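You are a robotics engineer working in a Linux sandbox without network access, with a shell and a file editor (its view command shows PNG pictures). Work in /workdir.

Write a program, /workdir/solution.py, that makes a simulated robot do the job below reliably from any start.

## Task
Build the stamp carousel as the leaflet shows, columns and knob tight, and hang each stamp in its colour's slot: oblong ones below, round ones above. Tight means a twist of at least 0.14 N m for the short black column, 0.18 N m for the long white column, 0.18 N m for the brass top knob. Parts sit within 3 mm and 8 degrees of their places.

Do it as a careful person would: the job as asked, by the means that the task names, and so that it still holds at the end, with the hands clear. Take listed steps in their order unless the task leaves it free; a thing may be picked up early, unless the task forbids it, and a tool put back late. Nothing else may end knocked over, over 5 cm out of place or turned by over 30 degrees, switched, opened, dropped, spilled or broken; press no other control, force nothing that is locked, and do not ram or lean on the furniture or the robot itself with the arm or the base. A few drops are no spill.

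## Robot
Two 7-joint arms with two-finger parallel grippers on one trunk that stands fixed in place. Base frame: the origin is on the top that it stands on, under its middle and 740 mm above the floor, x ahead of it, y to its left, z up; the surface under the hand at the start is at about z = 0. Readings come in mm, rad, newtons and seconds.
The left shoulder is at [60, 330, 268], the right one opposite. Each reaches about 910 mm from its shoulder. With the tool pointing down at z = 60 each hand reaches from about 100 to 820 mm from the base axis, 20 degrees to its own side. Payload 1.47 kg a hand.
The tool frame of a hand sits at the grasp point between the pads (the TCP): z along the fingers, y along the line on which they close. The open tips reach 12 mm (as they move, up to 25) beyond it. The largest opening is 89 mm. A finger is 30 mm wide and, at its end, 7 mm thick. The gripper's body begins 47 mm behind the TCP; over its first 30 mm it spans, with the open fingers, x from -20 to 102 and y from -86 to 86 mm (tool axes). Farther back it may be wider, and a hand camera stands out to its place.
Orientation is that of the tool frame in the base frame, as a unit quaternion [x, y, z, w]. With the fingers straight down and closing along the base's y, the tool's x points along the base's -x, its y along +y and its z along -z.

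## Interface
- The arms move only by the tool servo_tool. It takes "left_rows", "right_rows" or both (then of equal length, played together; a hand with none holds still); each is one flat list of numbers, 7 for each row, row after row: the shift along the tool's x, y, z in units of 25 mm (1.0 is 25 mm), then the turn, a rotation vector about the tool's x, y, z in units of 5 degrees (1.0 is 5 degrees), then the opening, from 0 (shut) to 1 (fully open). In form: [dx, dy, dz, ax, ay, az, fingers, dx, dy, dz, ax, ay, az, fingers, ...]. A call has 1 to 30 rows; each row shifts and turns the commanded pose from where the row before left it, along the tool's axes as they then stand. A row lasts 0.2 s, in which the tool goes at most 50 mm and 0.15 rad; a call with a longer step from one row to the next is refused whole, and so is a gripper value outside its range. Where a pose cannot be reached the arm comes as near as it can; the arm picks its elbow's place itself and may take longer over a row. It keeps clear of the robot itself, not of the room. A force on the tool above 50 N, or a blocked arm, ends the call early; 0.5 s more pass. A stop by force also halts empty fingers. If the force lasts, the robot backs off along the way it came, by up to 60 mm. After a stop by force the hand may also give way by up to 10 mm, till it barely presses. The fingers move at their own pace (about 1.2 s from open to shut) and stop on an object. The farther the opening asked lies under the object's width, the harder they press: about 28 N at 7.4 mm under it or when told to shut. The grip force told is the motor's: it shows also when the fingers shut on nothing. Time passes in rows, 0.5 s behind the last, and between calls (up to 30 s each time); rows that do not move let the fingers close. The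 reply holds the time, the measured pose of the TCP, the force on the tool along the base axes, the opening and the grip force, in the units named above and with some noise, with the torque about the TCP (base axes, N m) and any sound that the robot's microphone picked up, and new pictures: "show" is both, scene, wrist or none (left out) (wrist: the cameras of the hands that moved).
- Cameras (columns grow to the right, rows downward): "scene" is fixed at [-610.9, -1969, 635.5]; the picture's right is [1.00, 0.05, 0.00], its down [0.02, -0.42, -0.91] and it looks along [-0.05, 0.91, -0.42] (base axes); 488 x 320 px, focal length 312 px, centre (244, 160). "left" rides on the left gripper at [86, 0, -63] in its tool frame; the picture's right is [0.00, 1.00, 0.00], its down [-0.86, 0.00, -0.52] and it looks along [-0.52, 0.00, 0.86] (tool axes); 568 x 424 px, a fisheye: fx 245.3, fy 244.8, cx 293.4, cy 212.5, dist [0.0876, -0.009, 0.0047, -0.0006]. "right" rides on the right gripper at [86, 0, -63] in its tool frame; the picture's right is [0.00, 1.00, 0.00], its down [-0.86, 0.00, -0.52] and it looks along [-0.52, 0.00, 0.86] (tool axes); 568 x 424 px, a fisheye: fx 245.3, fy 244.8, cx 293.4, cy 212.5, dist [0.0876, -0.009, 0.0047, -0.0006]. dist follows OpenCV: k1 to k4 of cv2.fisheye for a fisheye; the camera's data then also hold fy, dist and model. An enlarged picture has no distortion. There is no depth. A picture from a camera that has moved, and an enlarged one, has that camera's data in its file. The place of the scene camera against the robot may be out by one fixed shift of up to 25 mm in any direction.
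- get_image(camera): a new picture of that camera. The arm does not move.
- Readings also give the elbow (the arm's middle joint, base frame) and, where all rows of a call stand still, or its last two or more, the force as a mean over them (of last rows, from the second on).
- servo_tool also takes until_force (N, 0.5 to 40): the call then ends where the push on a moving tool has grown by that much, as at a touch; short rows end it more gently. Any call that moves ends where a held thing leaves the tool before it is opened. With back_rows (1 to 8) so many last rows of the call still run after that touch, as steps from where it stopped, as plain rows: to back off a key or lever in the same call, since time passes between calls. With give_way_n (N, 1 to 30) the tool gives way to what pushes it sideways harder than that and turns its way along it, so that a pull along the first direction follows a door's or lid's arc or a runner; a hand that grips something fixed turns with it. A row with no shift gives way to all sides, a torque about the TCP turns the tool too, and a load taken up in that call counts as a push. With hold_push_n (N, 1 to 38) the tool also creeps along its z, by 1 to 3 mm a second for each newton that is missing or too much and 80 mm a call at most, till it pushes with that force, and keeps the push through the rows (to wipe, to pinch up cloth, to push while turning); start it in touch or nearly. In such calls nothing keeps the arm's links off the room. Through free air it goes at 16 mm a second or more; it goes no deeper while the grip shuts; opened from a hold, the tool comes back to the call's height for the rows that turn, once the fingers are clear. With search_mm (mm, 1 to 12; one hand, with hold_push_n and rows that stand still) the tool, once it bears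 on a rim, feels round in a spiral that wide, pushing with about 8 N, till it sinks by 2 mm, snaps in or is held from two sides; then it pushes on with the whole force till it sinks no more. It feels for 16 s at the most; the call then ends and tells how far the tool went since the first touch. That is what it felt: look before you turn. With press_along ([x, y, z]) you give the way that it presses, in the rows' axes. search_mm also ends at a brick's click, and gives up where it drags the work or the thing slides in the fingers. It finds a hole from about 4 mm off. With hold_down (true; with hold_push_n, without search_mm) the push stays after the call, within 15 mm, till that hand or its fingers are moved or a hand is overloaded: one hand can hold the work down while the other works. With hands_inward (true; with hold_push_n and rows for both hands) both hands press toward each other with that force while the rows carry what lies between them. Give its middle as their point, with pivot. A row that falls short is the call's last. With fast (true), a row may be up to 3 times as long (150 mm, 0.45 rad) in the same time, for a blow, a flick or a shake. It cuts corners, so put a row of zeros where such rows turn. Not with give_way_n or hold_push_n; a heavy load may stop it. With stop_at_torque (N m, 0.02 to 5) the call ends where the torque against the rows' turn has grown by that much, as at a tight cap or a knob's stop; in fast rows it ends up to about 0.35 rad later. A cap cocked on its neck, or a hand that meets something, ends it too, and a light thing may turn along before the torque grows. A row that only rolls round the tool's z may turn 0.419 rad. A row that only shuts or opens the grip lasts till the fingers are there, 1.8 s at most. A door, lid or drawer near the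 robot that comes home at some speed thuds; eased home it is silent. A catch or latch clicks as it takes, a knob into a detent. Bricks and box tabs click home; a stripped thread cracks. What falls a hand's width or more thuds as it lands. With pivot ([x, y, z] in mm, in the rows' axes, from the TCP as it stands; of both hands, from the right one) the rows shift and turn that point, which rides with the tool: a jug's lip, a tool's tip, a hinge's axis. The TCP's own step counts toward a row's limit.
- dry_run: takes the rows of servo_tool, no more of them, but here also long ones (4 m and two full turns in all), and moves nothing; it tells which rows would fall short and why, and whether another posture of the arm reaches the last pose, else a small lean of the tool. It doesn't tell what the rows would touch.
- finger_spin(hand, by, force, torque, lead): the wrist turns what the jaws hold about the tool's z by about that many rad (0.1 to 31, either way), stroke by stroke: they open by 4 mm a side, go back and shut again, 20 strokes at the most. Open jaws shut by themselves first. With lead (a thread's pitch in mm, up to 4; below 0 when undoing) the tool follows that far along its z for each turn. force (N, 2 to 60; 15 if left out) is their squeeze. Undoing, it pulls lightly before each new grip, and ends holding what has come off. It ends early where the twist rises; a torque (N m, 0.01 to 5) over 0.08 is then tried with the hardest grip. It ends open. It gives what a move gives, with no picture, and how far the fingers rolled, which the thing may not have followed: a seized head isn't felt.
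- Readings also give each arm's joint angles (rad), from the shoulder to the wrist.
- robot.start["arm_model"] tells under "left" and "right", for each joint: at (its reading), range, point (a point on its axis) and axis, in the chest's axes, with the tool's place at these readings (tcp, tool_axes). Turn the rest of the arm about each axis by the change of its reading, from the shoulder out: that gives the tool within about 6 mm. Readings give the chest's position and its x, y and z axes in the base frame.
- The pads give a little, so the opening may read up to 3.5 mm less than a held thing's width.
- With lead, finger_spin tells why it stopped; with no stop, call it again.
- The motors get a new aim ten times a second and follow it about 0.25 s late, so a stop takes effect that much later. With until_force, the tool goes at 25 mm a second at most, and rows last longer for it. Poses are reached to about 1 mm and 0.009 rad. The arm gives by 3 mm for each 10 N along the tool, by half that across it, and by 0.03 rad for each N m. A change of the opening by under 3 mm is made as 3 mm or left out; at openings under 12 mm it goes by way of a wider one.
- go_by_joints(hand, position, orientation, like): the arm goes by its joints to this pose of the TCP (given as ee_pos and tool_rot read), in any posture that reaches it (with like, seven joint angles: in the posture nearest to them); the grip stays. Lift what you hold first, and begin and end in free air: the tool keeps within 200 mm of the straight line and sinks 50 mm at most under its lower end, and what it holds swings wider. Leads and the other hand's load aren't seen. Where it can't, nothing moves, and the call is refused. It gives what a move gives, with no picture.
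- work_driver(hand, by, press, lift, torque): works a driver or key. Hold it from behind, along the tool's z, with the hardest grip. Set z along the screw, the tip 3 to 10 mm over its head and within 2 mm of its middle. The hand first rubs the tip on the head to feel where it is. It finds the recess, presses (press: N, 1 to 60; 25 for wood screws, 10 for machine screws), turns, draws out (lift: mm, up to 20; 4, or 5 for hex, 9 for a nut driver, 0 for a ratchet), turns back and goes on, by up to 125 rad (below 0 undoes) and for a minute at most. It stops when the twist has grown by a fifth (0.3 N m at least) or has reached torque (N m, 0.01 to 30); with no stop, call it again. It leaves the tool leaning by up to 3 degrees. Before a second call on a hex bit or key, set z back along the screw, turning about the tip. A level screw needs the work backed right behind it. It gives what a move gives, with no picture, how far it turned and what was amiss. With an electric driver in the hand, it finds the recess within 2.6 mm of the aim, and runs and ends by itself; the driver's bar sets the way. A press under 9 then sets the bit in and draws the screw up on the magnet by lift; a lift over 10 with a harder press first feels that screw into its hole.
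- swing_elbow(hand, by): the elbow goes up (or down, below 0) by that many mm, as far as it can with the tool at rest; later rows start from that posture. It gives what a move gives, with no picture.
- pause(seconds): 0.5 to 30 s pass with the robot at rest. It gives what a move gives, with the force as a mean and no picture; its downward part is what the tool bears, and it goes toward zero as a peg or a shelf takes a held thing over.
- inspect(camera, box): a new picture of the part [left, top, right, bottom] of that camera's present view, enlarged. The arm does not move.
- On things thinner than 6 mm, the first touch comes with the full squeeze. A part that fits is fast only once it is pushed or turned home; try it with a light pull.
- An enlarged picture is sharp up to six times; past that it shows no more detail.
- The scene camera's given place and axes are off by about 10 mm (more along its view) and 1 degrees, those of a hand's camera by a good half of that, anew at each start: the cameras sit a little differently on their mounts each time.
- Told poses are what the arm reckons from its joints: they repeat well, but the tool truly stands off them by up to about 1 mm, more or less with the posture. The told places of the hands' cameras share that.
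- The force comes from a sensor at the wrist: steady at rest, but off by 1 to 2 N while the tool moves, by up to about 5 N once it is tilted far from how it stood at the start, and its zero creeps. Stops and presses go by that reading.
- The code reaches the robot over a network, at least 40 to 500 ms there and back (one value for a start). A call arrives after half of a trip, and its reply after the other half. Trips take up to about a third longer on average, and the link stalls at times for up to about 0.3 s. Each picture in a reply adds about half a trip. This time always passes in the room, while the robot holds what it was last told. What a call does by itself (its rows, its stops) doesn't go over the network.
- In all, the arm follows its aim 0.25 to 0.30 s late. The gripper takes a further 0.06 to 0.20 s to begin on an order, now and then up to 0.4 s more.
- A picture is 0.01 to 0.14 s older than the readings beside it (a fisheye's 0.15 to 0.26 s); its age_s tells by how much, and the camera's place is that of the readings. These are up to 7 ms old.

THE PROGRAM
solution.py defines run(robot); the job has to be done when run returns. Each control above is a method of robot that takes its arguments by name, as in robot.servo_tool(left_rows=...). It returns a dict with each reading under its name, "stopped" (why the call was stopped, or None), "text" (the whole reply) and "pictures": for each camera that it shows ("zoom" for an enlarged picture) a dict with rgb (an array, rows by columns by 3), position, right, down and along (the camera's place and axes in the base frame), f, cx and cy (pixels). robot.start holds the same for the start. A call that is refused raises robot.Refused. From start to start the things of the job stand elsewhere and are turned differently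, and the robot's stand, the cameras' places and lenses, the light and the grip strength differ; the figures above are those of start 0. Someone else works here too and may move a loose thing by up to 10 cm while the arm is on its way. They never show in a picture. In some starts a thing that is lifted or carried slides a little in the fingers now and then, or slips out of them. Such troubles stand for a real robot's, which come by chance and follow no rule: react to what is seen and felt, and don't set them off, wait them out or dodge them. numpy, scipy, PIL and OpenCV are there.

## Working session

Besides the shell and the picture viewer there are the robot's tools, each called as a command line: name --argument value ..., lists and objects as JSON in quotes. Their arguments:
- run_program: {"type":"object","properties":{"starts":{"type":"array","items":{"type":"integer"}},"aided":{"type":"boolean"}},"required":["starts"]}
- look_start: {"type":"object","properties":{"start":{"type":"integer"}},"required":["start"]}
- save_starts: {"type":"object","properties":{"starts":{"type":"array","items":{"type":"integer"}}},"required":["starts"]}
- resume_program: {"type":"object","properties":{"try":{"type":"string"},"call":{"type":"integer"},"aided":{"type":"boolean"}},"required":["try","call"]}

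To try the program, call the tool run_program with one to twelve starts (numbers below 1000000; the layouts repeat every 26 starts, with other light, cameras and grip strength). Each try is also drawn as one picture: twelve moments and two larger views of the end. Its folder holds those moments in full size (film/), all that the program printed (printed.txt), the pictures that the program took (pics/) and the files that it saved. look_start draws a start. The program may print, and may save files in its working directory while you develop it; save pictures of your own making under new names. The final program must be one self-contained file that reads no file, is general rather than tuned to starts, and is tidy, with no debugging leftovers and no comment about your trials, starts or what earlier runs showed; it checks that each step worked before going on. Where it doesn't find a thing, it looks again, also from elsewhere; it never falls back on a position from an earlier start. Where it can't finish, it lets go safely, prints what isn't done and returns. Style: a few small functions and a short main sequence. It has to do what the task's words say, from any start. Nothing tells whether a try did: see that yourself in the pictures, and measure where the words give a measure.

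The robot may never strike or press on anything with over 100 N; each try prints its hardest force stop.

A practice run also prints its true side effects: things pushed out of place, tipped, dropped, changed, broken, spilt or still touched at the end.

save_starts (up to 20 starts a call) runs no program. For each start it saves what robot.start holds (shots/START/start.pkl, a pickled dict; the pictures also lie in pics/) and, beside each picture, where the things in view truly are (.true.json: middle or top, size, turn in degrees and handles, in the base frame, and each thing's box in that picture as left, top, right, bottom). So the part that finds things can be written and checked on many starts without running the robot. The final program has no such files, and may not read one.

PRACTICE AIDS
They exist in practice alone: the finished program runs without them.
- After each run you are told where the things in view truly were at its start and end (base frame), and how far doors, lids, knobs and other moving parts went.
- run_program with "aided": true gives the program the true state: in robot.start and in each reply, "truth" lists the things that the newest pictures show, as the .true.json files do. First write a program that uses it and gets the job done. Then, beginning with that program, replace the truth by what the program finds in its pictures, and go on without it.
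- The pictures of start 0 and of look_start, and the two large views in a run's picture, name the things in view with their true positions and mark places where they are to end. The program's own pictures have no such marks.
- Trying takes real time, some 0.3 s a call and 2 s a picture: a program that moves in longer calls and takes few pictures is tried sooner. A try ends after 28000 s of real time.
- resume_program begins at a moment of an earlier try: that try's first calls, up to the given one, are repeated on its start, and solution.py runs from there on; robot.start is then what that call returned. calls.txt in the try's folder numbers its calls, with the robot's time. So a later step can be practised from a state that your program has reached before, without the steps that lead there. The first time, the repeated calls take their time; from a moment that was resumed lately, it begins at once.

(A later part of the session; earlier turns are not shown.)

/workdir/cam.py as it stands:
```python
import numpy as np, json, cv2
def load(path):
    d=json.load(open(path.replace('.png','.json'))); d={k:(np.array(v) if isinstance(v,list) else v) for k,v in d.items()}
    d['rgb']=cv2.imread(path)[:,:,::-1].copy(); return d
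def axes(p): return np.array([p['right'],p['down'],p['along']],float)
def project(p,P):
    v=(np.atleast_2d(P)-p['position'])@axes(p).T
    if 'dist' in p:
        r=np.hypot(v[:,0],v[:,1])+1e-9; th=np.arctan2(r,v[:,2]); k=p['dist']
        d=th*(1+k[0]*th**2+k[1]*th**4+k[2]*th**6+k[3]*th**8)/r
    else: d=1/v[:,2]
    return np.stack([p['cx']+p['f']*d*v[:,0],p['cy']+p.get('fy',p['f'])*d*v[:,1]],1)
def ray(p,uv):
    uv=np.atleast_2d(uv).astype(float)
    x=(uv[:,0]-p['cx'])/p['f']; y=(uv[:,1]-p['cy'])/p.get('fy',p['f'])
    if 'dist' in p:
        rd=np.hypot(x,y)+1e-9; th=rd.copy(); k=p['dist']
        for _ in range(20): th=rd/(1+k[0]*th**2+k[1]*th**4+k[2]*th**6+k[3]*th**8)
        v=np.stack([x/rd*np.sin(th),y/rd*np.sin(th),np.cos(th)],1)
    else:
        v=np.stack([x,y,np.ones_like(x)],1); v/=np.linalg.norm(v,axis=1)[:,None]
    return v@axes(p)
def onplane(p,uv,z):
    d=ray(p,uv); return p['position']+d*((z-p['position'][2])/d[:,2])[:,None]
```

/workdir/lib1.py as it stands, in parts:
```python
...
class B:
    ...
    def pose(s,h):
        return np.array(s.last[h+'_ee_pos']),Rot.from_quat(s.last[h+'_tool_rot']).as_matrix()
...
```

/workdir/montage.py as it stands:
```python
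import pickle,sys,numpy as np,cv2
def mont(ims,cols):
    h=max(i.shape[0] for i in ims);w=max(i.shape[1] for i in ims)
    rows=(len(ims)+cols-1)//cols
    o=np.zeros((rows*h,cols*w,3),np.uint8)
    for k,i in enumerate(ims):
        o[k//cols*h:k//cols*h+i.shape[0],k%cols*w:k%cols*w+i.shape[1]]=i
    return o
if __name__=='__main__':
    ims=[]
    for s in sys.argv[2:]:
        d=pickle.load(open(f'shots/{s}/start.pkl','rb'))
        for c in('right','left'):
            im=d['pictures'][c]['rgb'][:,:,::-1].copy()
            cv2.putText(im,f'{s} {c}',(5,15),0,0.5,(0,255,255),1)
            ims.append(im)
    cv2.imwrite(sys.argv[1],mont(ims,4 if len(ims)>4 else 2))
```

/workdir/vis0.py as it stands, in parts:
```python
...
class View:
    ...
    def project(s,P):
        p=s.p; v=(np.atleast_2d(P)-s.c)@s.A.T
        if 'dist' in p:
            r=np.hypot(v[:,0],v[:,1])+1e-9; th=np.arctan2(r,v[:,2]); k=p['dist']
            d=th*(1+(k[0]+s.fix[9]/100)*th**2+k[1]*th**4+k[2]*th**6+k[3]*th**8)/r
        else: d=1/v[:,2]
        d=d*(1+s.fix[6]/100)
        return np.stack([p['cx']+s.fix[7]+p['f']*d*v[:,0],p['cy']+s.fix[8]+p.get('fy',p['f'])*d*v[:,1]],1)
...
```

```bash
cd /workdir; cat > meas.py <<'E'
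from vis0 import *
from cam import load
from montage import mont
FIXL=np.array([-3.8,-3.5,-0.7,0,-0.24,0.57,0.74,0,0,0])
def rect(v,O,U,V,ur,vr,s,grid=10):
    us=np.arange(ur[0],ur[1],1/s); vs=np.arange(vr[1],vr[0],-1/s)
    A,Bv=np.meshgrid(us,vs); P=np.array(O)+A[...,None]*U+Bv[...,None]*V
    uv=v.project(P.reshape(-1,3)).reshape(*A.shape,2).astype(np.float32)
    im=cv2.remap(v.p['rgb'],uv[...,0],uv[...,1],cv2.INTER_CUBIC)[:,:,::-1].copy(); ov=im.copy()
    for u in range(int(np.ceil(ur[0]/grid))*grid,int(ur[1])+1,grid):
        x=int(round((u-ur[0])*s)); cv2.line(ov,(x,0),(x,im.shape[0]),(255,255,0),1); cv2.putText(im,str(u),(x+2,12),0,.4,(0,0,255),1); cv2.putText(ov,str(u),(x+2,12),0,.4,(0,0,255),1)
    for u in range(int(np.ceil(vr[0]/grid))*grid,int(vr[1])+1,grid):
        y=int(round((vr[1]-u)*s)); cv2.line(ov,(0,y),(im.shape[1],y),(255,255,0),1); cv2.putText(im,str(u),(2,y-2),0,.4,(0,0,255),1); cv2.putText(ov,str(u),(2,y-2),0,.4,(0,0,255),1)
    return cv2.addWeighted(im,.7,ov,.3,0)
X,Y,Z=np.eye(3)
if __name__=='__main__':
    V=lambda f:View(load('runs/004_start1/pics/%s.png'%f),FIXL)
    a=np.radians(-118); U=np.array([np.cos(a),np.sin(a),0]); W=np.cross(Z,U)
    i1=rect(V('025_zoom'),[295,473,4],U,W,(-100,100),(-100,100),4)
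    a=np.radians(-93); U=np.array([np.cos(a),np.sin(a),0]); W=np.cross(Z,U)
    i2=rect(V('033_zoom'),[613,575,4],U,W,(-80,80),(-80,80),5)
    i3=rect(V('019_zoom'),[445,290,12.5],-Y,X,(-50,90),(-60,60),5.7)
    i4=rect(V('013_left'),[455,210,12.5],-Y,X,(-70,70),(-60,60),5.7)
    cv2.imwrite('v/a.png',mont([i1,i2,i3,i4],2))
E
python3 meas.py
```

```text
(no output)
```

View /workdir/v/a.png

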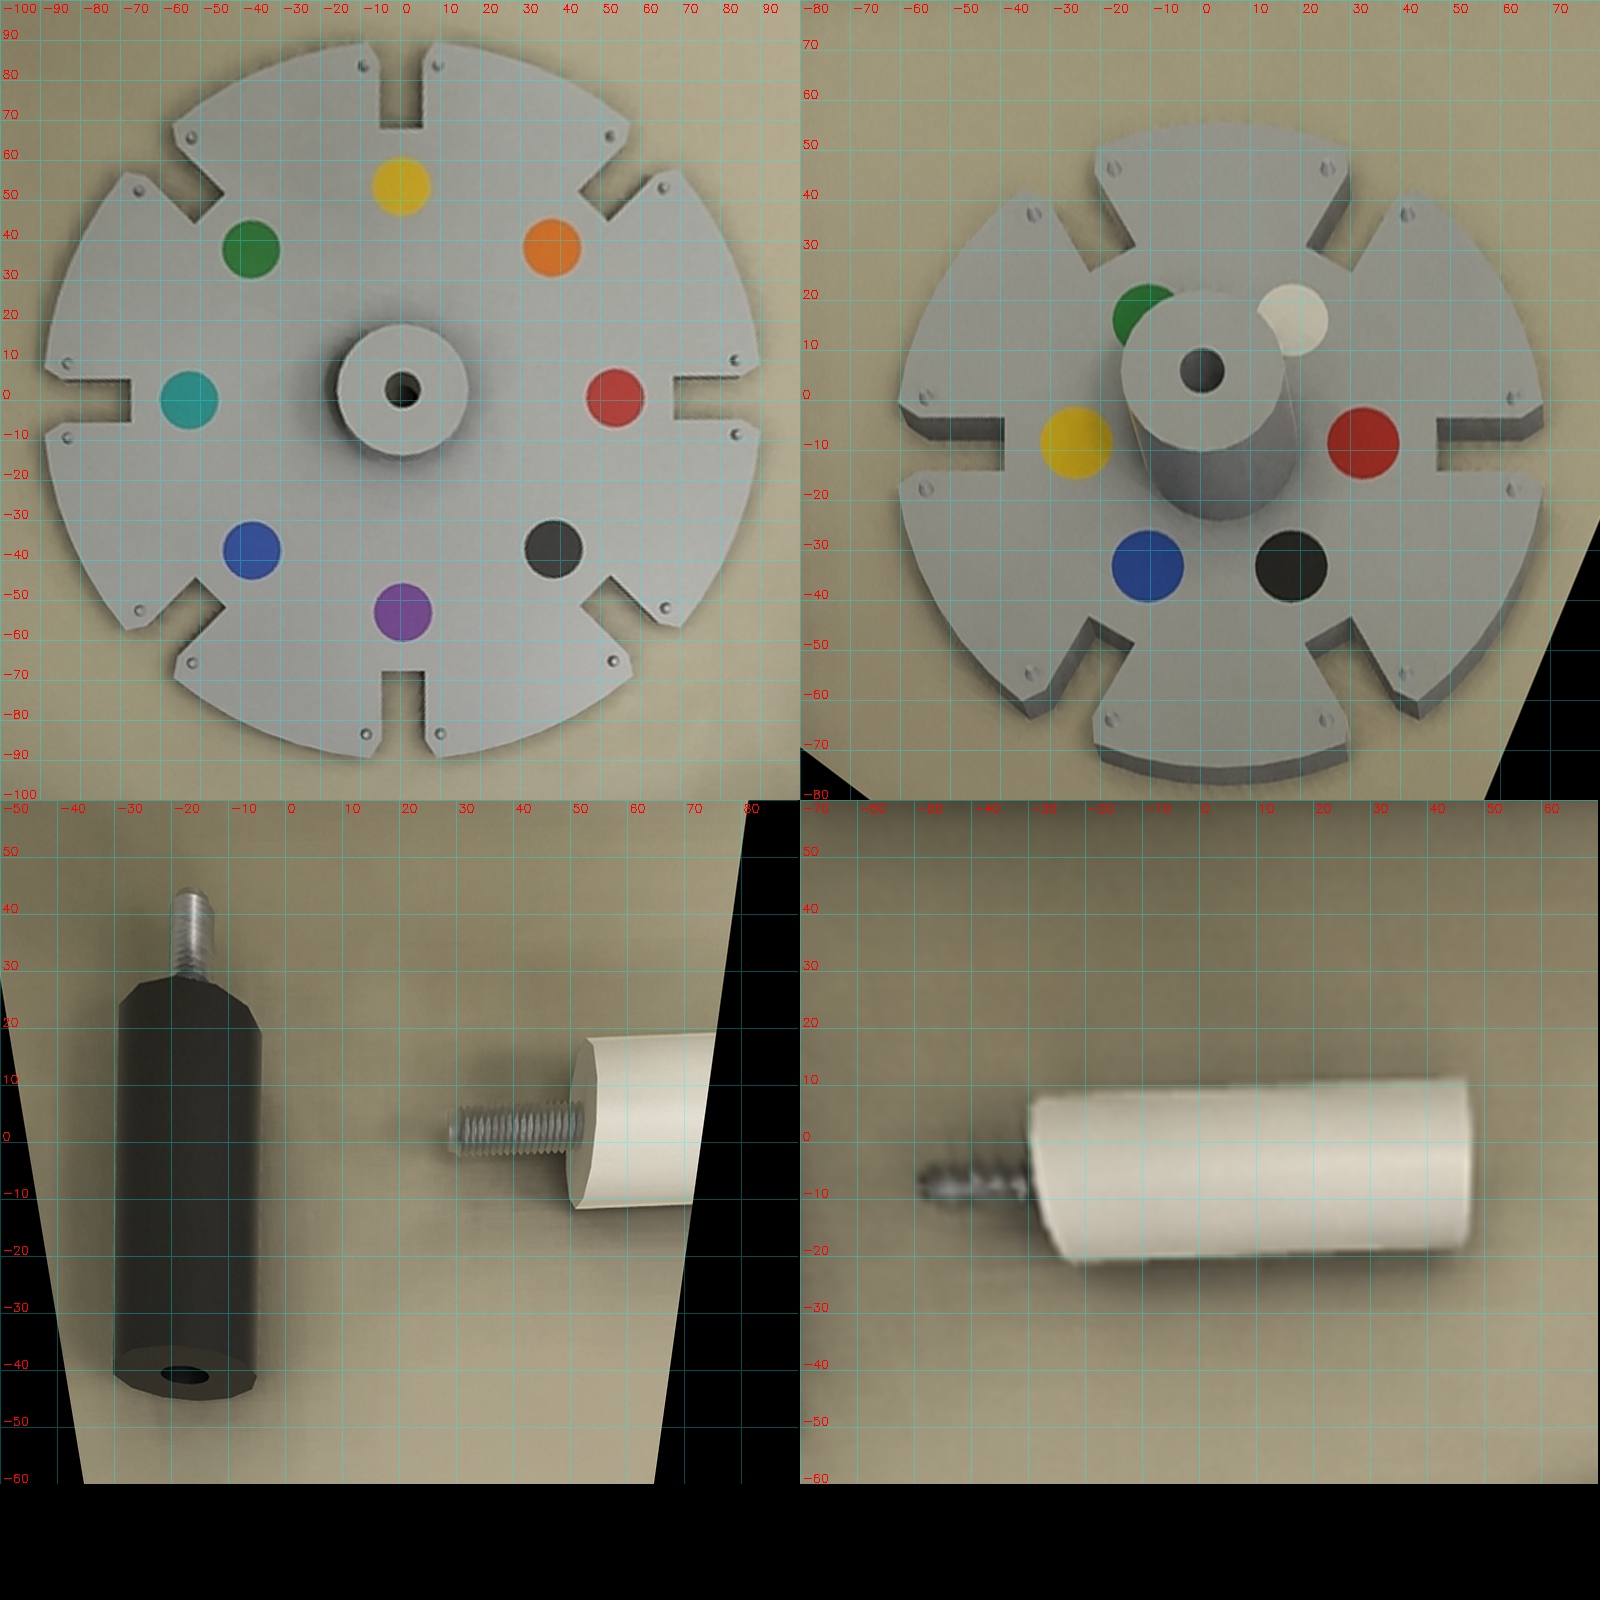

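```bash
cd /workdir; cat > m2.py <<'E'
from meas import *
def side(v,O,ur,vr,s,grid=10):
    d=np.array(O,float)-v.c; d[2]=0; d/=np.linalg.norm(d); U=np.cross(d,Z)
    print('elev',np.degrees(np.arctan2(v.c[2]-O[2],np.linalg.norm((v.c-O)[:2]))))
    return rect(v,O,U,Z,ur,vr,s,grid)
V=lambda f,r='005':View(load('runs/%s_start1/pics/%s.png'%(r,f)),FIXL)
v=V('021_zoom')
ims=[side(v,[310,-11,0],(-30,30),(-15,85),6),side(v,[123,-36,0],(-30,30),(-15,85),6),side(v,[319,110.7,0],(-30,30),(-15,85),6),side(V('010_zoom','003'),[571,378,0],(-30,30),(-35,65),6)]
a=mont(ims,4)
ims=[rect(V(f),[400,50,250],X,-Z,(-100,100),(-80,40),2.4) for f in('029_zoom','027_zoom','031_zoom')]
b=mont(ims,3)
cv2.imwrite('v/a.png',np.vstack([a[:,:1440],b[:,:1440]]))
E
python3 m2.py
```

```text
elev 35.64708373575629
elev 29.09587351892045
elev 47.041408535698466
elev 45.77379837856149
```

View /workdir/v/a.png

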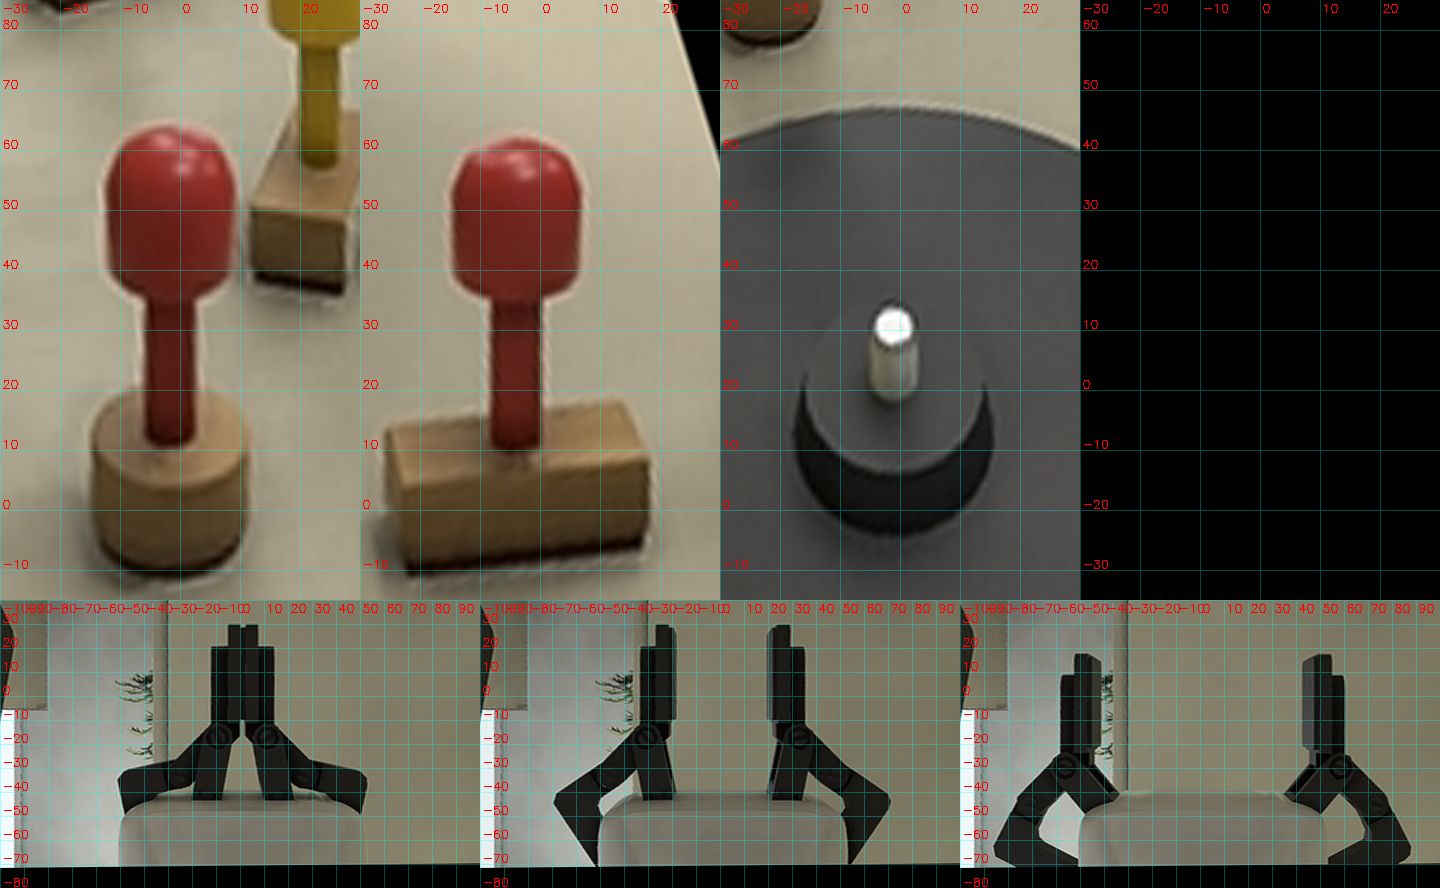

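```bash
cd /workdir; cat > room0.py <<'E'
from vis0 import *
from scipy.ndimage import gaussian_filter1d, uniform_filter1d
from montage import mont
import warnings; warnings.simplefilter('ignore')
S=4.
xs=np.arange(-120,860,S); ys=np.arange(-800,860,S)
G=np.stack(np.meshgrid(xs,ys,indexing='ij'),-1)
def plan(v,z=0):
    P=np.dstack([G,np.full(G.shape[:2],z)]).reshape(-1,3); uv=v.project(P).reshape(*G.shape).astype(np.float32)
    im=cv2.remap(v.rgb,uv[...,0],uv[...,1],cv2.INTER_LINEAR)
    ok=(uv[...,0]>3)&(uv[...,0]<564)&(uv[...,1]>3)&(uv[...,1]<380)&(np.hypot(uv[...,0]-293,uv[...,1]-212)<275)
    ok&=~((uv[...,1]>255)&(im.max(2)<60))
    im[~ok]=np.nan; return im
ims=[]
for s in range(26):
    d=pickle.load(open(f'shots/{s}/start.pkl','rb'))
    vs=[View(d['pictures'][h]) for h in('left','right')]
    pl=np.array([plan(v) for v in vs]); L=np.log(pl.mean(3)+5)
    def crease(axis,sel,lo,hi):
        k=5; r=np.minimum(np.roll(L,k,axis),np.roll(L,-k,axis))-L
        r=r[:,sel] if axis==2 else r[:,:,sel].transpose(0,2,1)
        prof=np.nanmean(np.clip(r,-.05,.15),axis=(0,1))*np.minimum(1,np.isfinite(r).sum((0,1))/30); c=ys if axis==2 else xs
        prof=np.where((c>lo)&(c<hi),np.nan_to_num(prof),0); return int(c[prof.argmax()]),round(float(prof.max()),2)
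    back=crease(1,slice(None),500,860)
    sel=(xs>back[0]-300)&(xs<back[0]-20)
    left=crease(2,sel,420,860); right=crease(2,sel,-800,-350)
    # base
    dark=np.nanmax(np.array([np.where(np.isfinite(l),l<np.nanmedian(l)-.45,np.nan) for l in L]),0)
    k=np.hypot(*np.mgrid[-25:26,-25:26])*S; K=(k<70)/(k<70).sum()-((k>82)&(k<98))/((k>82)&(k<98)).sum()
    sc=cv2.filter2D(np.nan_to_num(dark-.5),-1,K); i=np.unravel_index(sc.argmax(),sc.shape); base=G[i]
    W=L+np.log(pl[...,2]/pl[...,0])*2
    e=np.nanmean(np.clip(np.roll(W,-2,1)-np.roll(W,2,1),-.1,.3),0); e=uniform_filter1d(np.nan_to_num(e),105,axis=1); e[(xs<300)|(xs>back[0]-60)]=0
    j=np.unravel_index(e.argmax(),e.shape); leaf=G[j]
    print(s,'base',base,round(sc.max(),2),'back',back,'left',left,'right',right,'leaf',leaf,round(e.max(),2),'| rel',back[0]-base[0],left[0]-base[1],right[0]-base[1],leaf-base,'w',left[0]-right[0],back[0]-leaf[0])
E
python3 room0.py
```

```text
0 base [316. 164.] 0.94 back (752, 0.03) left (760, 0.13) right (-452, 0.13) leaf [524. 228.] 0.27 | rel 436.0 596.0 -616.0 [208.  64.] w 1212 228.0
1 base [324. 116.] 0.9 back (748, 0.03) left (696, 0.15) right (-484, 0.15) leaf [532.  92.] 0.3 | rel 424.0 580.0 -600.0 [208. -24.] w 1180 216.0
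2 base [324. 108.] 0.78 back (528, 0.03) left (708, 0.15) right (-488, 0.15) leaf [ 340. -152.] 0.09 | rel 204.0 600.0 -596.0 [  16. -260.] w 1196 188.0
3 base [312. 116.] 0.91 back (744, 0.03) left (696, 0.15) right (-484, 0.15) leaf [532.  92.] 0.28 | rel 432.0 580.0 -600.0 [220. -24.] w 1180 212.0
4 base [320. 120.] 0.72 back (528, 0.04) left (700, 0.15) right (-476, 0.14) leaf [452. 192.] 0.13 | rel 208.0 580.0 -596.0 [132.  72.] w 1176 76.0
5 base [564. 312.] 0.53 back (592, 0.01) left (740, 0.15) right (-440, 0.15) leaf [380. 140.] 0.26 | rel 28.0 428.0 -752.0 [-184. -172.] w 1180 212.0
6 base [324.  16.] 0.91 back (532, 0.02) left (604, 0.13) right (-580, 0.11) leaf [ 320. -800.] 0.16 | rel 208.0 588.0 -596.0 [  -4. -816.] w 1184 212.0
7 base [320.  24.] 0.96 back (532, 0.04) left (608, 0.15) right (-576, 0.12) leaf [ 324. -800.] 0.27 | rel 212.0 584.0 -600.0 [   4. -824.] w 1184 208.0
8 base [316.  12.] 0.97 back (752, 0.03) left (600, 0.15) right (-588, 0.15) leaf [536. -12.] 0.28 | rel 436.0 588.0 -600.0 [220. -24.] w 1188 216.0
9 base [320. 108.] 0.95 back (532, 0.03) left (700, 0.15) right (-492, 0.15) leaf [360.  12.] 0.08 | rel 212.0 592.0 -600.0 [ 40. -96.] w 1192 172.0
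10 base [316. 104.] 0.84 back (752, 0.03) left (700, 0.15) right (-480, 0.15) leaf [540.  88.] 0.28 | rel 436.0 596.0 -584.0 [224. -16.] w 1180 212.0
11 base [284. 152.] 0.74 back (692, 0.02) left (748, 0.15) right (-420, 0.15) leaf [488. 172.] 0.22 | rel 408.0 596.0 -572.0 [204.  20.] w 1168 204.0
12 base [324.  16.] 0.6 back (528, 0.03) left (608, 0.07) right (-596, 0.03) leaf [ 416. -396.] 0.11 | rel 204.0 592.0 -612.0 [  92. -412.] w 1204 112.0
13 base [320. -84.] 0.75 back (524, 0.02) left (480, 0.11) right (-664, 0.05) leaf [ 452. -404.] 0.08 | rel 204.0 564.0 -580.0 [ 132. -320.] w 1144 72.0
14 base [320.   8.] 0.81 back (748, 0.05) left (600, 0.15) right (-592, 0.15) leaf [532.  -8.] 0.26 | rel 428.0 592.0 -600.0 [212. -16.] w 1192 216.0
15 base [324.  12.] 1.0 back (528, 0.03) left (588, 0.15) right (-584, 0.12) leaf [ 332. -800.] 0.17 | rel 204.0 576.0 -596.0 [   8. -812.] w 1172 196.0
16 base [324.   4.] 0.72 back (524, 0.03) left (436, 0.02) right (-584, 0.15) leaf [ 312. -280.] 0.08 | rel 200.0 432.0 -588.0 [ -12. -284.] w 1020 212.0
17 base [328. 108.] 0.82 back (528, 0.02) left (684, 0.12) right (-488, 0.15) leaf [408. -92.] 0.11 | rel 200.0 576.0 -596.0 [  80. -200.] w 1172 120.0
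18 base [316. 164.] 0.99 back (744, 0.02) left (756, 0.14) right (-420, 0.15) leaf [532. 144.] 0.3 | rel 428.0 592.0 -584.0 [216. -20.] w 1176 212.0
19 base [320.  72.] 0.99 back (528, 0.04) left (656, 0.15) right (-524, 0.13) leaf [392. 148.] 0.09 | rel 208.0 584.0 -596.0 [72. 76.] w 1180 136.0
20 base [328. 112.] 1.0 back (748, 0.02) left (696, 0.15) right (-472, 0.06) leaf [536.  96.] 0.29 | rel 420.0 584.0 -584.0 [208. -16.] w 1168 212.0
21 base [268. 156.] 0.93 back (696, 0.01) left (756, 0.15) right (-424, 0.13) leaf [488. 144.] 0.27 | rel 428.0 600.0 -580.0 [220. -12.] w 1180 208.0
22 base [276.  56.] 0.63 back (700, 0.01) left (648, 0.15) right (-536, 0.11) leaf [468. 100.] 0.27 | rel 424.0 592.0 -592.0 [192.  44.] w 1184 232.0
23 base [320. 112.] 0.99 back (744, 0.04) left (704, 0.15) right (-480, 0.09) leaf [532.  96.] 0.28 | rel 424.0 592.0 -592.0 [212. -16.] w 1184 212.0
24 base [320. -96.] 0.64 back (744, 0.01) left (500, 0.15) right (-352, 0.02) leaf [ 528. -168.] 0.19 | rel 424.0 596.0 -256.0 [208. -72.] w 852 216.0
25 base [312. 116.] 0.8 back (744, 0.02) left (700, 0.06) right (-484, 0.15) leaf [516. 132.] 0.18 | rel 432.0 584.0 -600.0 [204.  16.] w 1184 228.0
```

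```bash
mkdir -p /workdir/src; cd /workdir; cat > src/10_geometry.py <<'E'
# ---------------------------------------------------------------- geometry

X, Y, Z = np.eye(3)


class Trouble(Exception):
    """A step did not work out and has to be planned anew."""


def turn(axis, angle):
    x, y, z = axis
    k = np.array([[0, -z, y], [z, 0, -x], [-y, x, 0]])
    return np.eye(3) + np.sin(angle) * k + (1 - np.cos(angle)) * k @ k


def rotvec(matrix):
    return Rotation.from_matrix(matrix).as_rotvec()


def from_rotvec(vector):
    return Rotation.from_rotvec(vector).as_matrix()


def unit(v):
    return v / (np.linalg.norm(v, axis=-1, keepdims=True) + 1e-12)


def heading(angle):
    return np.array([np.cos(angle), np.sin(angle), 0.0])


def bearing(v):
    return np.arctan2(v[1], v[0])


def wrap(angle, period=2 * np.pi):
    return (angle + period / 2) % period - period / 2


def frame(z, x):
    """Axes with the given z, and an x as near as can be to the given one."""
    y = unit(np.cross(z, x))
    return np.stack([np.cross(y, unit(z)), y, unit(z)], 1)


def down(yaw):
    """Tool axes with the fingers straight down and the camera toward yaw."""
    return frame(-Z, heading(yaw))


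class Pose:
    def __init__(self, p=(0, 0, 0), R=np.eye(3)):
        self.p, self.R = np.array(p, float), R

    def __matmul__(self, other):
        if isinstance(other, Pose):
            return Pose(self.p + self.R @ other.p, self.R @ other.R)
        return np.asarray(other) @ self.R.T + self.p

    def __add__(self, shift):
        return Pose(self.p + shift, self.R)

    def inverse(self):
        return Pose(-self.R.T @ self.p, self.R.T)

    def nudged(self, shift, spin=(0, 0, 0)):
        """Shifted along and turned about its own axes."""
        return self @ Pose(shift, from_rotvec(spin))

    @property
    def yaw(self):
        return bearing(self.R[:, 0])


class Solids:
    """Boxes and cylinders, each given as (pose, half sizes); a cylinder has two: radius and half length."""

    def __init__(self, items):
        self.p = np.array([pose.p for pose, _ in items])[:, None]
        self.R = np.array([pose.R for pose, _ in items])
        self.half = np.array([[h[0], h[-2] if len(h) == 3 else 1e6, h[-1]] for _, h in items])[:, None]
        self.round = np.array([len(h) == 2 for _, h in items])[:, None]

    def gap(self, balls):
        """The distance of each ball (x, y, z, radius) from the nearest solid."""
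        local = np.abs((balls[:, :3] - self.p) @ self.R)
        local[..., 0] = np.where(self.round, np.hypot(local[..., 0], local[..., 1]), local[..., 0])
        out = local - self.half
        distance = np.linalg.norm(np.maximum(out, 0), axis=2) + np.minimum(out.max(2), 0)
        return distance.min(0) - balls[:, 3]


def ball_gap(a, b):
    return (cdist(a[:, :3], b[:, :3]) - a[:, 3:] - b[:, 3]).min()


def ball_row(a, b, radius, count):
    return np.c_[np.linspace(a, b, count), np.full(count, radius)]


def placed(pose, balls):
    return np.c_[pose @ balls[:, :3], balls[:, 3]]


E
cat > src/20_arm.py <<'E'
# ---------------------------------------------------------------- the arms

FULL_OPENING = 88.8
JOINT_MARGIN = 0.04


def fingertip(opening):
    """How far the fingertips reach beyond the TCP."""
    return np.sqrt(55 ** 2 - (opening / 2 - 9.5) ** 2) - 30


@lru_cache(None)
def hand_balls(opening):
    """Balls that cover the gripper and its camera, in the tool frame."""
    tip, half, balls = fingertip(opening), opening / 2, []
    for side in (1, -1):
        balls += [(x, side * (half + 3.5), tip - 4, 4) for x in (-11, -4, 4, 11)]
        balls += [(x, side * (half + 6.5), tip - z, 7) for x in (-8, 0, 8) for z in (15, 26, 37)]
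        balls += [(0, side * (half + 7), tip - 48, 14), (0, side * (half + 25), tip - 60, 13),
                  (0, side * (41 + 0.38 * opening), -40 - 0.26 * opening, 13),
                  (0, side * 32, -69, 23), (0, side * 17, -102, 38), (82, side * 9, -68, 22)]
    return np.array(balls + [(0, 0, -69, 23), (0, 0, -135, 42), (55, 0, -105, 28), (84, 0, -92, 26)], float)


class Kinematics:
    def __init__(self, model, chest):
        self.at, self.limits = np.array(model['at']), np.array(model['range'])
        self.points, self.axes = np.array(model['point']) + chest, unit(np.array(model['axis']))
        self.tool = Pose(np.array(model['tcp']) + chest, np.array(model['tool_axes']).T)
        self.shoulder = self.points[0]

    def chain(self, q):
        """The tool's pose, and a point on and the direction of each joint's axis."""
        R, shift, points, axes = np.eye(3), np.zeros(3), [], []
        for point, axis, angle in zip(self.points, self.axes, q - self.at):
            points.append(R @ point + shift)
            axes.append(R @ axis)
            R = R @ turn(axis, angle)
            shift = points[-1] - R @ point
        return Pose(shift, R) @ self.tool, np.array(points), np.array(axes)

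    def solve(self, pose, seed):
        """Joint angles near the seed, with its third joint kept, that reach the pose; None if there are none."""
        q, free = np.array(seed, float), [0, 1, 3, 4, 5, 6]
        for _ in range(25):
            tool, points, axes = self.chain(q)
            error = np.r_[(pose.p - tool.p) / 300, rotvec(pose.R @ tool.R.T)]
            if np.abs(error).max() < 1e-3:
                middle = self.limits.mean(1)
                q = wrap(q - middle) + middle
                return q if (np.abs(q - middle) < self.limits[:, 1] - middle - JOINT_MARGIN).all() else None
            jacobian = np.c_[np.cross(axes, tool.p - points) / 300, axes].T[:, free]
            step = np.linalg.solve(jacobian.T @ jacobian + 1e-4 * np.eye(6), jacobian.T @ error)
            q[free] += step * min(1, 0.7 / np.abs(step).max())
        return None

    def postures(self, pose):
        """Postures that reach the pose, plainest first; near the arm's foot the wrist has to be turned over."""
        wrist = pose @ [0, 0, -240] - self.shoulder
        reach, sense = np.hypot(*wrist[:2]), self.axes[0, 2]
        if np.linalg.norm(wrist) > 740:
            return
        styles = [(0, 0), (0.5, 0), (-0.5, 0), (1.0, 0), (-1.0, 0)]
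        if reach < 280:
            styles = styles[:3] + [(swivel, np.pi) for swivel in (0.6, -0.6, 1.1, -1.1)]
        for swivel, over in styles:
            q = np.array([sense * bearing(wrist) - swivel, (reach - 480) / 380, swivel, 2.2, over, 0.9, 0])
            if over:
                q[[1, 3, 5]] = -0.3, 2.7, -0.7
            tool = self.chain(q)[0]
            q[6] = -sense * bearing(tool.R.T @ pose.R[:, 0])
            q = self.solve(pose, q)
            if q is not None:
                yield q

    def body(self, q):
        """The tool's pose, balls round the arm's near part and balls round its far part."""
        tool, points, axes = self.chain(q)
        shoulder, elbow, wrist = points[1], points[3], points[4]
        along = axes[4] * np.sign(axes[4] @ (wrist - elbow))
        near = [ball_row(shoulder * [1, 1, 0] + 30 * Z, shoulder, 55, 6),
                ball_row(shoulder - 45 * axes[1], shoulder + 45 * axes[1], 56, 2),
                ball_row(0.7 * shoulder + 0.3 * points[2], points[2], 58, 4)]
        far = [ball_row(elbow - 45 * axes[3], elbow + 45 * axes[3], 56, 2),
               ball_row(wrist - 300 * along, wrist - 60 * along, 52, 5),
               ball_row(wrist - 40 * axes[5], wrist + 40 * axes[5], 48, 2),
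               ball_row(tool @ [0, 0, -250], tool @ [0, 0, -175], 46, 3)]
        return tool, np.vstack(near), np.vstack(far)


E
cat > src/00_head.py <<'E'
from functools import lru_cache

import cv2
import numpy as np
from scipy import ndimage
from scipy.optimize import least_squares
from scipy.spatial.distance import cdist
from scipy.spatial.transform import Rotation


E
cat > t_kin.py <<'E'
import pickle,json,time
exec(''.join(open('src/'+f).read() for f in('00_head.py','10_geometry.py','20_arm.py')))
np.set_printoptions(precision=2,suppress=True,linewidth=150)
d=pickle.load(open('shots/1/start.pkl','rb'))
k=Kinematics(d['arm_model']['right'],np.array(d['chest position']))
for r in (110,130,160,190,220):
  for z in (67,25):
    for yaw in (0,90):
        t=time.time(); qs=list(k.postures(Pose([60+r,-330,z],down(np.radians(yaw)))))
        print(r,z,yaw,'%.0fms'%((time.time()-t)*1e3))
        for q in qs[:3]:
            tool,near,far=k.body(q); print('    ',q,'gap %.0f %.0f'%(ball_gap(placed(tool,hand_balls(45)),near),ball_gap(far[-5:],near)))
E
python3 t_kin.py
```

```text
110 67 0 11ms
     [-0.94 -0.57  0.6   3.01 -2.64 -0.68  2.31] gap 4 -23
     [ 0.94 -0.57 -0.6   3.01  2.63 -0.68 -2.31] gap 4 -23
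110 67 90 14ms
     [-0.94 -0.57  0.6   3.01 -2.64 -0.68  0.75] gap -16 -23
     [ 0.94 -0.57 -0.6   3.01  2.64 -0.68  2.4 ] gap -16 -23
110 25 0 18ms
     [-0.86 -0.28  0.6   3.02 -2.72 -0.39  2.47] gap 14 -20
     [ 0.86 -0.28 -0.6   3.02  2.72 -0.39 -2.47] gap 14 -20
110 25 90 22ms
     [-0.86 -0.28  0.6   3.02 -2.72 -0.39  0.9 ] gap -16 -20
     [ 0.86 -0.28 -0.6   3.02  2.72 -0.39  2.24] gap -16 -20
130 67 0 8ms
     [-0.85 -0.43  0.6   2.93 -2.72 -0.62  2.5 ] gap 22 -1
     [ 0.85 -0.43 -0.6   2.93  2.72 -0.62 -2.5 ] gap 22 -1
     [-1.63 -1.17  1.1   3.08 -2.06 -1.2   1.56] gap 10 -16
130 67 90 12ms
     [-0.85 -0.43  0.6   2.93 -2.72 -0.61  0.93] gap 4 -1
     [ 0.85 -0.43 -0.6   2.93  2.72 -0.61  2.21] gap 4 -1
     [-1.64 -1.17  1.1   3.08 -2.06 -1.2  -0.01] gap 4 -16
130 25 0 8ms
     [-0.75 -0.18  0.6   2.93 -2.87 -0.37  2.73] gap 34 3
     [ 0.75 -0.18 -0.6   2.93  2.87 -0.37 -2.73] gap 34 3
     [-1.52 -0.59  1.1   3.07 -2.13 -0.63  1.74] gap 34 -17
130 25 90 13ms
     [-0.74 -0.17  0.6   2.93 -2.87 -0.37  1.16] gap 4 3
     [ 0.75 -0.18 -0.6   2.93  2.87 -0.37  1.98] gap 4 3
     [-1.52 -0.59  1.1   3.07 -2.14 -0.63  0.17] gap 4 -17
160 67 0 7ms
     [-0.74 -0.27  0.6   2.81 -2.86 -0.57  2.75] gap 51 32
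     [ 0.74 -0.27 -0.6   2.81  2.86 -0.57 -2.75] gap 51 32
     [-1.52 -0.78  1.1   2.93 -2.2  -0.89  1.87] gap 35 14
160 67 90 17ms
     [-0.74 -0.27  0.6   2.81 -2.86 -0.57  1.18] gap 34 32
     [ 0.74 -0.27 -0.6   2.81  2.86 -0.57  1.97] gap 34 32
     [-1.52 -0.79  1.1   2.93 -2.2  -0.9   0.29] gap 34 14
160 25 0 7ms
     [-1.23 -0.12  1.1   2.83 -2.85 -0.38  2.74] gap 62 17
     [ 1.23 -0.12 -1.1   2.83  2.85 -0.38 -2.74] gap 62 17
160 25 90 12ms
     [-1.23 -0.12  1.1   2.83 -2.85 -0.38  1.17] gap 34 17
     [ 1.23 -0.12 -1.1   2.83  2.85 -0.38  1.97] gap 34 17
190 67 0 6ms
     [-0.66 -0.14  0.6   2.7  -3.   -0.56  2.95] gap 81 64
     [ 0.66 -0.14 -0.6   2.7   3.   -0.56 -2.95] gap 81 64
     [-1.32 -0.33  1.1   2.74 -2.62 -0.62  2.46] gap 63 45
190 67 90 11ms
     [-0.66 -0.13  0.6   2.7  -3.   -0.56  1.38] gap 64 64
     [ 0.66 -0.13 -0.6   2.7   3.   -0.56  1.76] gap 64 64
     [-1.32 -0.33  1.1   2.74 -2.62 -0.62  0.89] gap 63 45
190 25 0 7ms
     [-1.03  0.08  1.1   2.72  2.97 -0.4  -2.91] gap 89 51
     [ 1.03  0.08 -1.1   2.72 -2.97 -0.4   2.91] gap 89 51
190 25 90 12ms
     [-1.03  0.08  1.1   2.72  2.96 -0.4   1.8 ] gap 64 51
     [ 1.03  0.08 -1.1   2.72 -2.96 -0.4   1.34] gap 64 51
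220 67 0 6ms
     [-0.   -0.62  0.    3.1  -0.    0.66 -0.  ] gap 123 47
     [-0.35 -0.66  0.5   3.08  0.47  0.71 -0.31] gap 121 37
     [ 0.35 -0.66 -0.5   3.08 -0.47  0.71  0.3 ] gap 121 37
220 67 90 11ms
     [-0.   -0.62  0.    3.1  -0.    0.66 -1.57] gap 94 47
     [-0.35 -0.66  0.5   3.08  0.47  0.71 -1.88] gap 94 37
     [ 0.35 -0.66 -0.5   3.08 -0.47  0.71 -1.27] gap 94 37
220 25 0 7ms
     [-0.33 -0.39  0.5   3.11  0.46  0.42 -0.29] gap 123 31
     [ 0.33 -0.39 -0.5   3.11 -0.46  0.42  0.29] gap 123 31
     [-0.54  0.13  0.6   2.61  2.96 -0.42 -2.91] gap 123 99
220 25 90 11ms
     [-0.33 -0.39  0.5   3.11  0.47  0.42 -1.86] gap 94 31
     [ 0.33 -0.39 -0.5   3.11 -0.47  0.42 -1.28] gap 94 31
     [-0.54  0.13  0.6   2.61  2.96 -0.42  1.8 ] gap 94 99
```

```bash
cd /workdir; cat > src/30_hand.py <<'E'
SWEEP = np.array([600, 600, 350, 450, 250, 300, 110])  # mm that a hand may travel for a radian of each joint


class Hand:
    """One arm with its gripper and camera."""

    def __init__(self, cell, name):
        self.cell, self.name = cell, name
        self.arm = Kinematics(cell.reply['arm_model'][name], np.array(cell.reply['chest position']))
        self.aim, self.opening = self.pose, FULL_OPENING
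        self.load, self.hold = None, None  # the thing held, and its pose in the tool frame
        self.lens = np.zeros(9)

    def read(self, what):
        return np.array(self.cell.reply[f'{self.name}_{what}'], float)

    @property
    def pose(self):
        return Pose(self.read('ee_pos'), Rotation.from_quat(self.read('tool_rot')).as_matrix())

    @property
    def q(self):
        return self.read('joint angles')

    @property
    def width(self):
        return float(self.read('grip_width'))

    @property
    def other(self):
        return next(hand for hand in self.cell.hands if hand is not self)

    def balls(self):
        tool, near, far = self.arm.body(self.q)
        return np.vstack([near, far, placed(tool, self.end_balls())])

    def end_balls(self):
        balls = hand_balls(round(self.width))
        return np.vstack([balls, placed(self.hold, self.load.kind.balls)]) if self.load else balls

    def gap(self, q, solids, end, rival=None):
        """The room that a posture leaves to the solids, the arm itself and the other arm."""
        tool, near, far = self.arm.body(q)
        end = placed(tool, end)
        every = np.vstack([near[6:], far, end])
        gap = min(solids.gap(every).min(), ball_gap(end, near), ball_gap(far[-5:], near) + 30)
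        return gap if rival is None else min(gap, ball_gap(every, rival))

    def reach(self, poses, solids, end, margin=3, rival=None):
        """A posture at the first pose from which the others can be gone through with that margin, or None."""
        if min(solids.gap(placed(pose, end)).min() for pose in poses) < margin:
            return None
        for first in self.arm.postures(poses[0]):
            q = first
            for pose in poses:
                before, q = q, self.arm.solve(pose, q)
                if q is None or np.abs(q - before).max() > 2 or self.gap(q, solids, end, rival) < margin:
                    break
            else:
                return first
        return None

    def route(self, goal, rival):
        """Postures that lead to the goal by straight moves of the joints, or None."""
        solids, end, start = self.cell.solids(), self.end_balls(), self.q
        slack = [min(18, self.gap(q, solids, end, rival) - 1) for q in (start, goal)]
        nodes = [start, goal]
        for share in (0, 0.5, 1):
            q = start + share * (goal - start)
            for lift in (0.2, 0.45):
                nodes.append(q + lift * np.array([0, -1, 0, 0, 0, np.cos(q[4]), 0]))
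            facing = self.arm.axes[0, 2] * bearing(self.arm.chain(q)[0].p - self.arm.shoulder)
            for roll in {start[6], goal[6], q[6]}:
                nodes.append(np.array([facing, -0.75, 0, 2.3, 0, 1.59, roll]))
        nodes = nodes[:2] + [q for q in nodes[2:] if self.arm.allows(q) and self.gap(q, solids, end, rival) > 18]

        @lru_cache(None)
        def free(i, j):
            a, b = nodes[i], nodes[j]
            count = int(np.abs(b - a) @ SWEEP / 25) + 3
            way = np.linspace(a, b, count)
            tips = np.array([self.arm.chain(q)[0].p for q in way])
            stray = np.linalg.norm(tips - np.linspace(tips[0], tips[-1], count), axis=1).max()
            if stray > 170 or tips[:, 2].min() < min(tips[0, 2], tips[-1, 2]) - 35:
                return False
            need = np.minimum(18, np.minimum(slack[0] + np.arange(count) * 2 if i == 0 else 18,
                                             slack[1] + np.arange(count)[::-1] * 2 if j == 1 else 18))
            need = np.broadcast_to(need, count)
            return all(self.gap(way[k], solids, end, rival) >= need[k]
                       for k in sorted(range(1, count - 1), key=lambda k: k % 5))

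        def cost(path):
            return sum(np.abs(nodes[j] - nodes[i]).max() + 0.8 for i, j in zip(path, path[1:]))

        between = range(2, len(nodes))
        paths = [(0, *via, 1) for count in range(4) for via in permutations(between, count)]
        for path in sorted(paths, key=cost):
            if all(free(i, j) for i, j in zip(path, path[1:])):
                return [nodes[k] for k in path[1:]]
        return None

    def travel(self, goal, pose=None):
        """Goes to a posture, and to the pose meant by it, round everything that is known."""
        way = self.route(goal, self.other.balls())
        if way is None:
            raise Trouble(f'no free way for the {self.name} arm')
        for q in way:
            target = pose if pose and q is way[-1] else self.arm.chain(q)[0]
            reply = self.cell.call('go_by_joints', hand=self.name, position=target.p.tolist(), like=q.tolist(),
                                   orientation=Rotation.from_matrix(target.R).as_quat().tolist())
            self.aim = self.pose if reply['stopped'] else target
            if reply['stopped']:
                raise Trouble(reply['stopped'])

    def rows(self, rows, **options):
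        """Plays rows of (shift in mm, turn in rad) along the tool's axes; tells whether they were cut short."""
        flat = [float(v) for shift, spin in rows
                for v in (*np.divide(shift, 25), *np.degrees(spin) / 5, min(1, self.opening / FULL_OPENING))]
        reply = self.cell.call('servo_tool', **{self.name + '_rows': flat}, **options)
        for shift, spin in rows:
            self.aim = self.aim.nudged(shift, spin)
        short = bool(reply['stopped']) or 'out of reach' in reply['text']
        if short or options.keys() - {'until_force'}:
            self.aim = self.pose
        return short

    def slide(self, target, speed=150, **options):
        """Moves the tool on a straight line; tells whether it was stopped on the way."""
        start = self.aim
        shift, spin = target.p - start.p, rotvec(start.R.T @ target.R)
        count = int(max(np.linalg.norm(shift) / (0.2 * speed), np.linalg.norm(spin) / 0.14)) + 1
        rows = [((start.R @ from_rotvec(spin * k / count)).T @ shift / count, spin / count) for k in range(count)]
        return any(self.rows(rows[k:k + 30], **options) for k in range(0, count, 30))

    def grip(self, opening):
        self.opening = opening
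        self.rows([(np.zeros(3), np.zeros(3))])


E
python3 - <<'E'
p='/workdir/src/20_arm.py'; s=open(p).read()
s=s.replace("""                middle = self.limits.mean(1)
                q = wrap(q - middle) + middle
                return q if (np.abs(q - middle) < self.limits[:, 1] - middle - JOINT_MARGIN).all() else None
""","""                q = wrap(q - self.limits.mean(1)) + self.limits.mean(1)
                return q if self.allows(q) else None
""").replace("""    def solve(self""","""    def allows(self, q):
        return (q > self.limits[:, 0] + JOINT_MARGIN).all() and (q < self.limits[:, 1] - JOINT_MARGIN).all()

    def solve(self""")
open(p,'w').write(s)
p='/workdir/src/00_head.py'; s=open(p).read()
s=s.replace("from functools import lru_cache\n","from functools import lru_cache\nfrom itertools import permutations\n"); open(p,'w').write(s)
E
cat > devlog.py <<'E'


# ======== development only
import time as _time, pickle as _pickle, sys as _sys, json as _json
np.set_printoptions(precision=1, suppress=True, linewidth=200)
class Logged:
    def __init__(s, robot, n0=0):
        s.r=robot; s.start=robot.start; s.Refused=robot.Refused; s.n=n0; s.f=open('log.txt','w'); s.t0=_time.time(); s.npic=0; s.rec=[]
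    def note(s,*a):
        print('#',*a,file=s.f,flush=True)
    def __getattr__(s,name):
        def f(**k):
            hands=[h for h in('left','right') if h+'_rows' in k or k.get('hand')==h or k.get('camera')==h]
            arg={a:b for a,b in k.items() if a not in('left_rows','right_rows','hand','orientation','camera','like')}
            if 'position' in arg: arg['position']=[round(v,1) for v in arg['position']]
            for h in hands:
                if h+'_rows' in k:
                    r=np.array(k[h+'_rows']).reshape(-1,7); arg['n']=len(r); arg['d']=(r[:,:3].sum(0)*25).round(1).tolist(); arg['o']=round(float(r[-1,6])*88.8)
                    if np.abs(r[:,3:6].sum(0)).max()>.1: arg['w']=(r[:,3:6].sum(0)*5).round(0).tolist()
            try: r=getattr(s.r,name)(**k)
            except s.Refused as e:
                print('REFUSED',name,hands,arg,np.round(k.get('like',[]),2).tolist(),e,file=s.f,flush=True); s.rec.append(('refused',str(e))); raise
            s.n+=1
            s.rec.append({a:b for a,b in r.items() if a!='pictures'}|{'npics':list(r.get('pictures') or [])})
            extra=[l for l in r['text'].split('\n') if not l.startswith(('left_','right_','t:','chest','head','taken')) and 'joints allow' not in l]
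            line=f"{s.n} {r.get('t','')} {name} {''.join(h[0].upper() for h in hands)} {arg if arg else ''}"
            if r.get('pictures'): s.npic+=1; line+=f' pic{s.npic}'
            elif 'left_ee_pos' in r:
                for h in hands or ('left','right'):
                    line+=f" p{r[h+'_ee_pos']} F{r[h+'_contact_force']} T{r[h+'_ft_torque']} w{r[h+'_grip_width']} g{r[h+'_gripper_force']}"
                    if name=='go_by_joints': line+=' dq%.2f'%np.abs(np.array(k['like'])-r[h+'_joint angles']).max()
                    if name in('go_by_joints','finger_spin'): line+=f" j{np.round(r[h+'_joint angles'],2).tolist()}"
            print(line.replace("'",'').replace(', ',','),*extra,file=s.f,flush=True)
            return r
        return f
    def close(s):
        _pickle.dump(s.rec,open('rec.pkl','wb')); s.note('real time %.0f'%(_time.time()-s.t0))
E
cat > exp_base.py <<'E'
class Kind: pass
class Thing: pass
COL=Thing(); COL.kind=Kind(); COL.kind.balls=ball_row([0,0,8],[0,0,75],14,5)
class Cell:
    def __init__(s,robot):
        s.robot=robot; s.reply=dict(robot.start)
        st=_pickle.load(open('/workdir/shots/1/start.pkl','rb')); s.reply['arm_model']=st['arm_model']
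        s.hands=[Hand(s,'left'),Hand(s,'right')]; s.top=35
        for h in s.hands:
            h.opening=0 if h.read('gripper_force')>10 else h.width
    def call(s,name,**k):
        r=getattr(s.robot,name)(**k)
        if 'left_ee_pos' in r: s.reply=r
        return r
    def solids(s):
        B=np.array([318,111,0.])
        it=[(Pose([0,0,-500]),(2000,2000,500)),(Pose(B+[928,0,0]),(500,2000,2000)),(Pose(B+[0,1092,0]),(2000,500,2000)),(Pose(B+[450,-1092,0]),(500,500,2000)),
            (Pose(B+[214,-18,0],turn(Y,.35)).nudged([0,0,150]),(4,215,152)),(Pose([-20,0,400]),(65,400)),(Pose(B),(92,s.top)),(Pose([300,-200,0]),(220,310,66))]
        return Solids(it)
def go(h,pose,margin=3):
    q=h.reach([pose],h.cell.solids(),h.end_balls(),margin); assert q is not None
    h.travel(q,pose)
def pic(h): h.cell.call('get_image',camera=h.name)
def zoom(h,box=(170,100,410,340)): h.cell.call('inspect',camera=h.name,box=list(box))
def run(robot):
    robot=Logged(robot)
    try:
        c=Cell(robot); body(c,*c.hands)
    finally: robot.close()
E
cat > body.py <<'E'
def body(c,L,R):
    go(R,Pose([330,-200,380],down(.5)))
    L.grip(45)
    g=Pose([404.5+13,307.5,1.5+fingertip(24)],down(np.pi))
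    go(L,g+90*Z); pic(L)
    L.slide(g,until_force=8); pic(L); L.grip(0); pic(L)
    L.load=COL; L.hold=L.pose.inverse()@Pose([404.5,307.5,12],frame(X,Z))
    c.robot.note(L.hold.p,L.hold.R.round(2).tolist())
    L.slide(g+100*Z); pic(L)
    zb=unit(np.array([0,1.,-1])); za=unit(np.array([0,-1.,-1]))
    A=Pose([330,0,300],frame(za,zb)); go(L,A); pic(L)
    col=L.pose@L.hold
    R.grip(45)
    Bp=Pose(col@[0,0,62-24+fingertip(24)],frame(zb,X))
    go(R,Bp.nudged([0,0,-70])); pic(R); zoom(R); pic(L); zoom(L,(120,80,460,420))
    R.slide(Bp,until_force=8); pic(R); pic(L)
    R.grip(0); L.grip(50); L.load=None
    L.slide(L.aim.nudged([0,0,-60])); pic(R); zoom(R); pic(L); zoom(L,(120,80,460,420))
    R.load=COL; R.hold=R.pose.inverse()@col
    go(L,Pose([330,380,380],down(0)))
    go(R,Pose([317.3,111.4,150],down(1.05))); pic(R); zoom(R)
E
cat > bx.sh <<'E'
cat src/00_head.py src/10_geometry.py src/20_arm.py src/30_hand.py devlog.py exp_base.py body.py > solution.py
E
sh bx.sh
```

```text
(no output)
```

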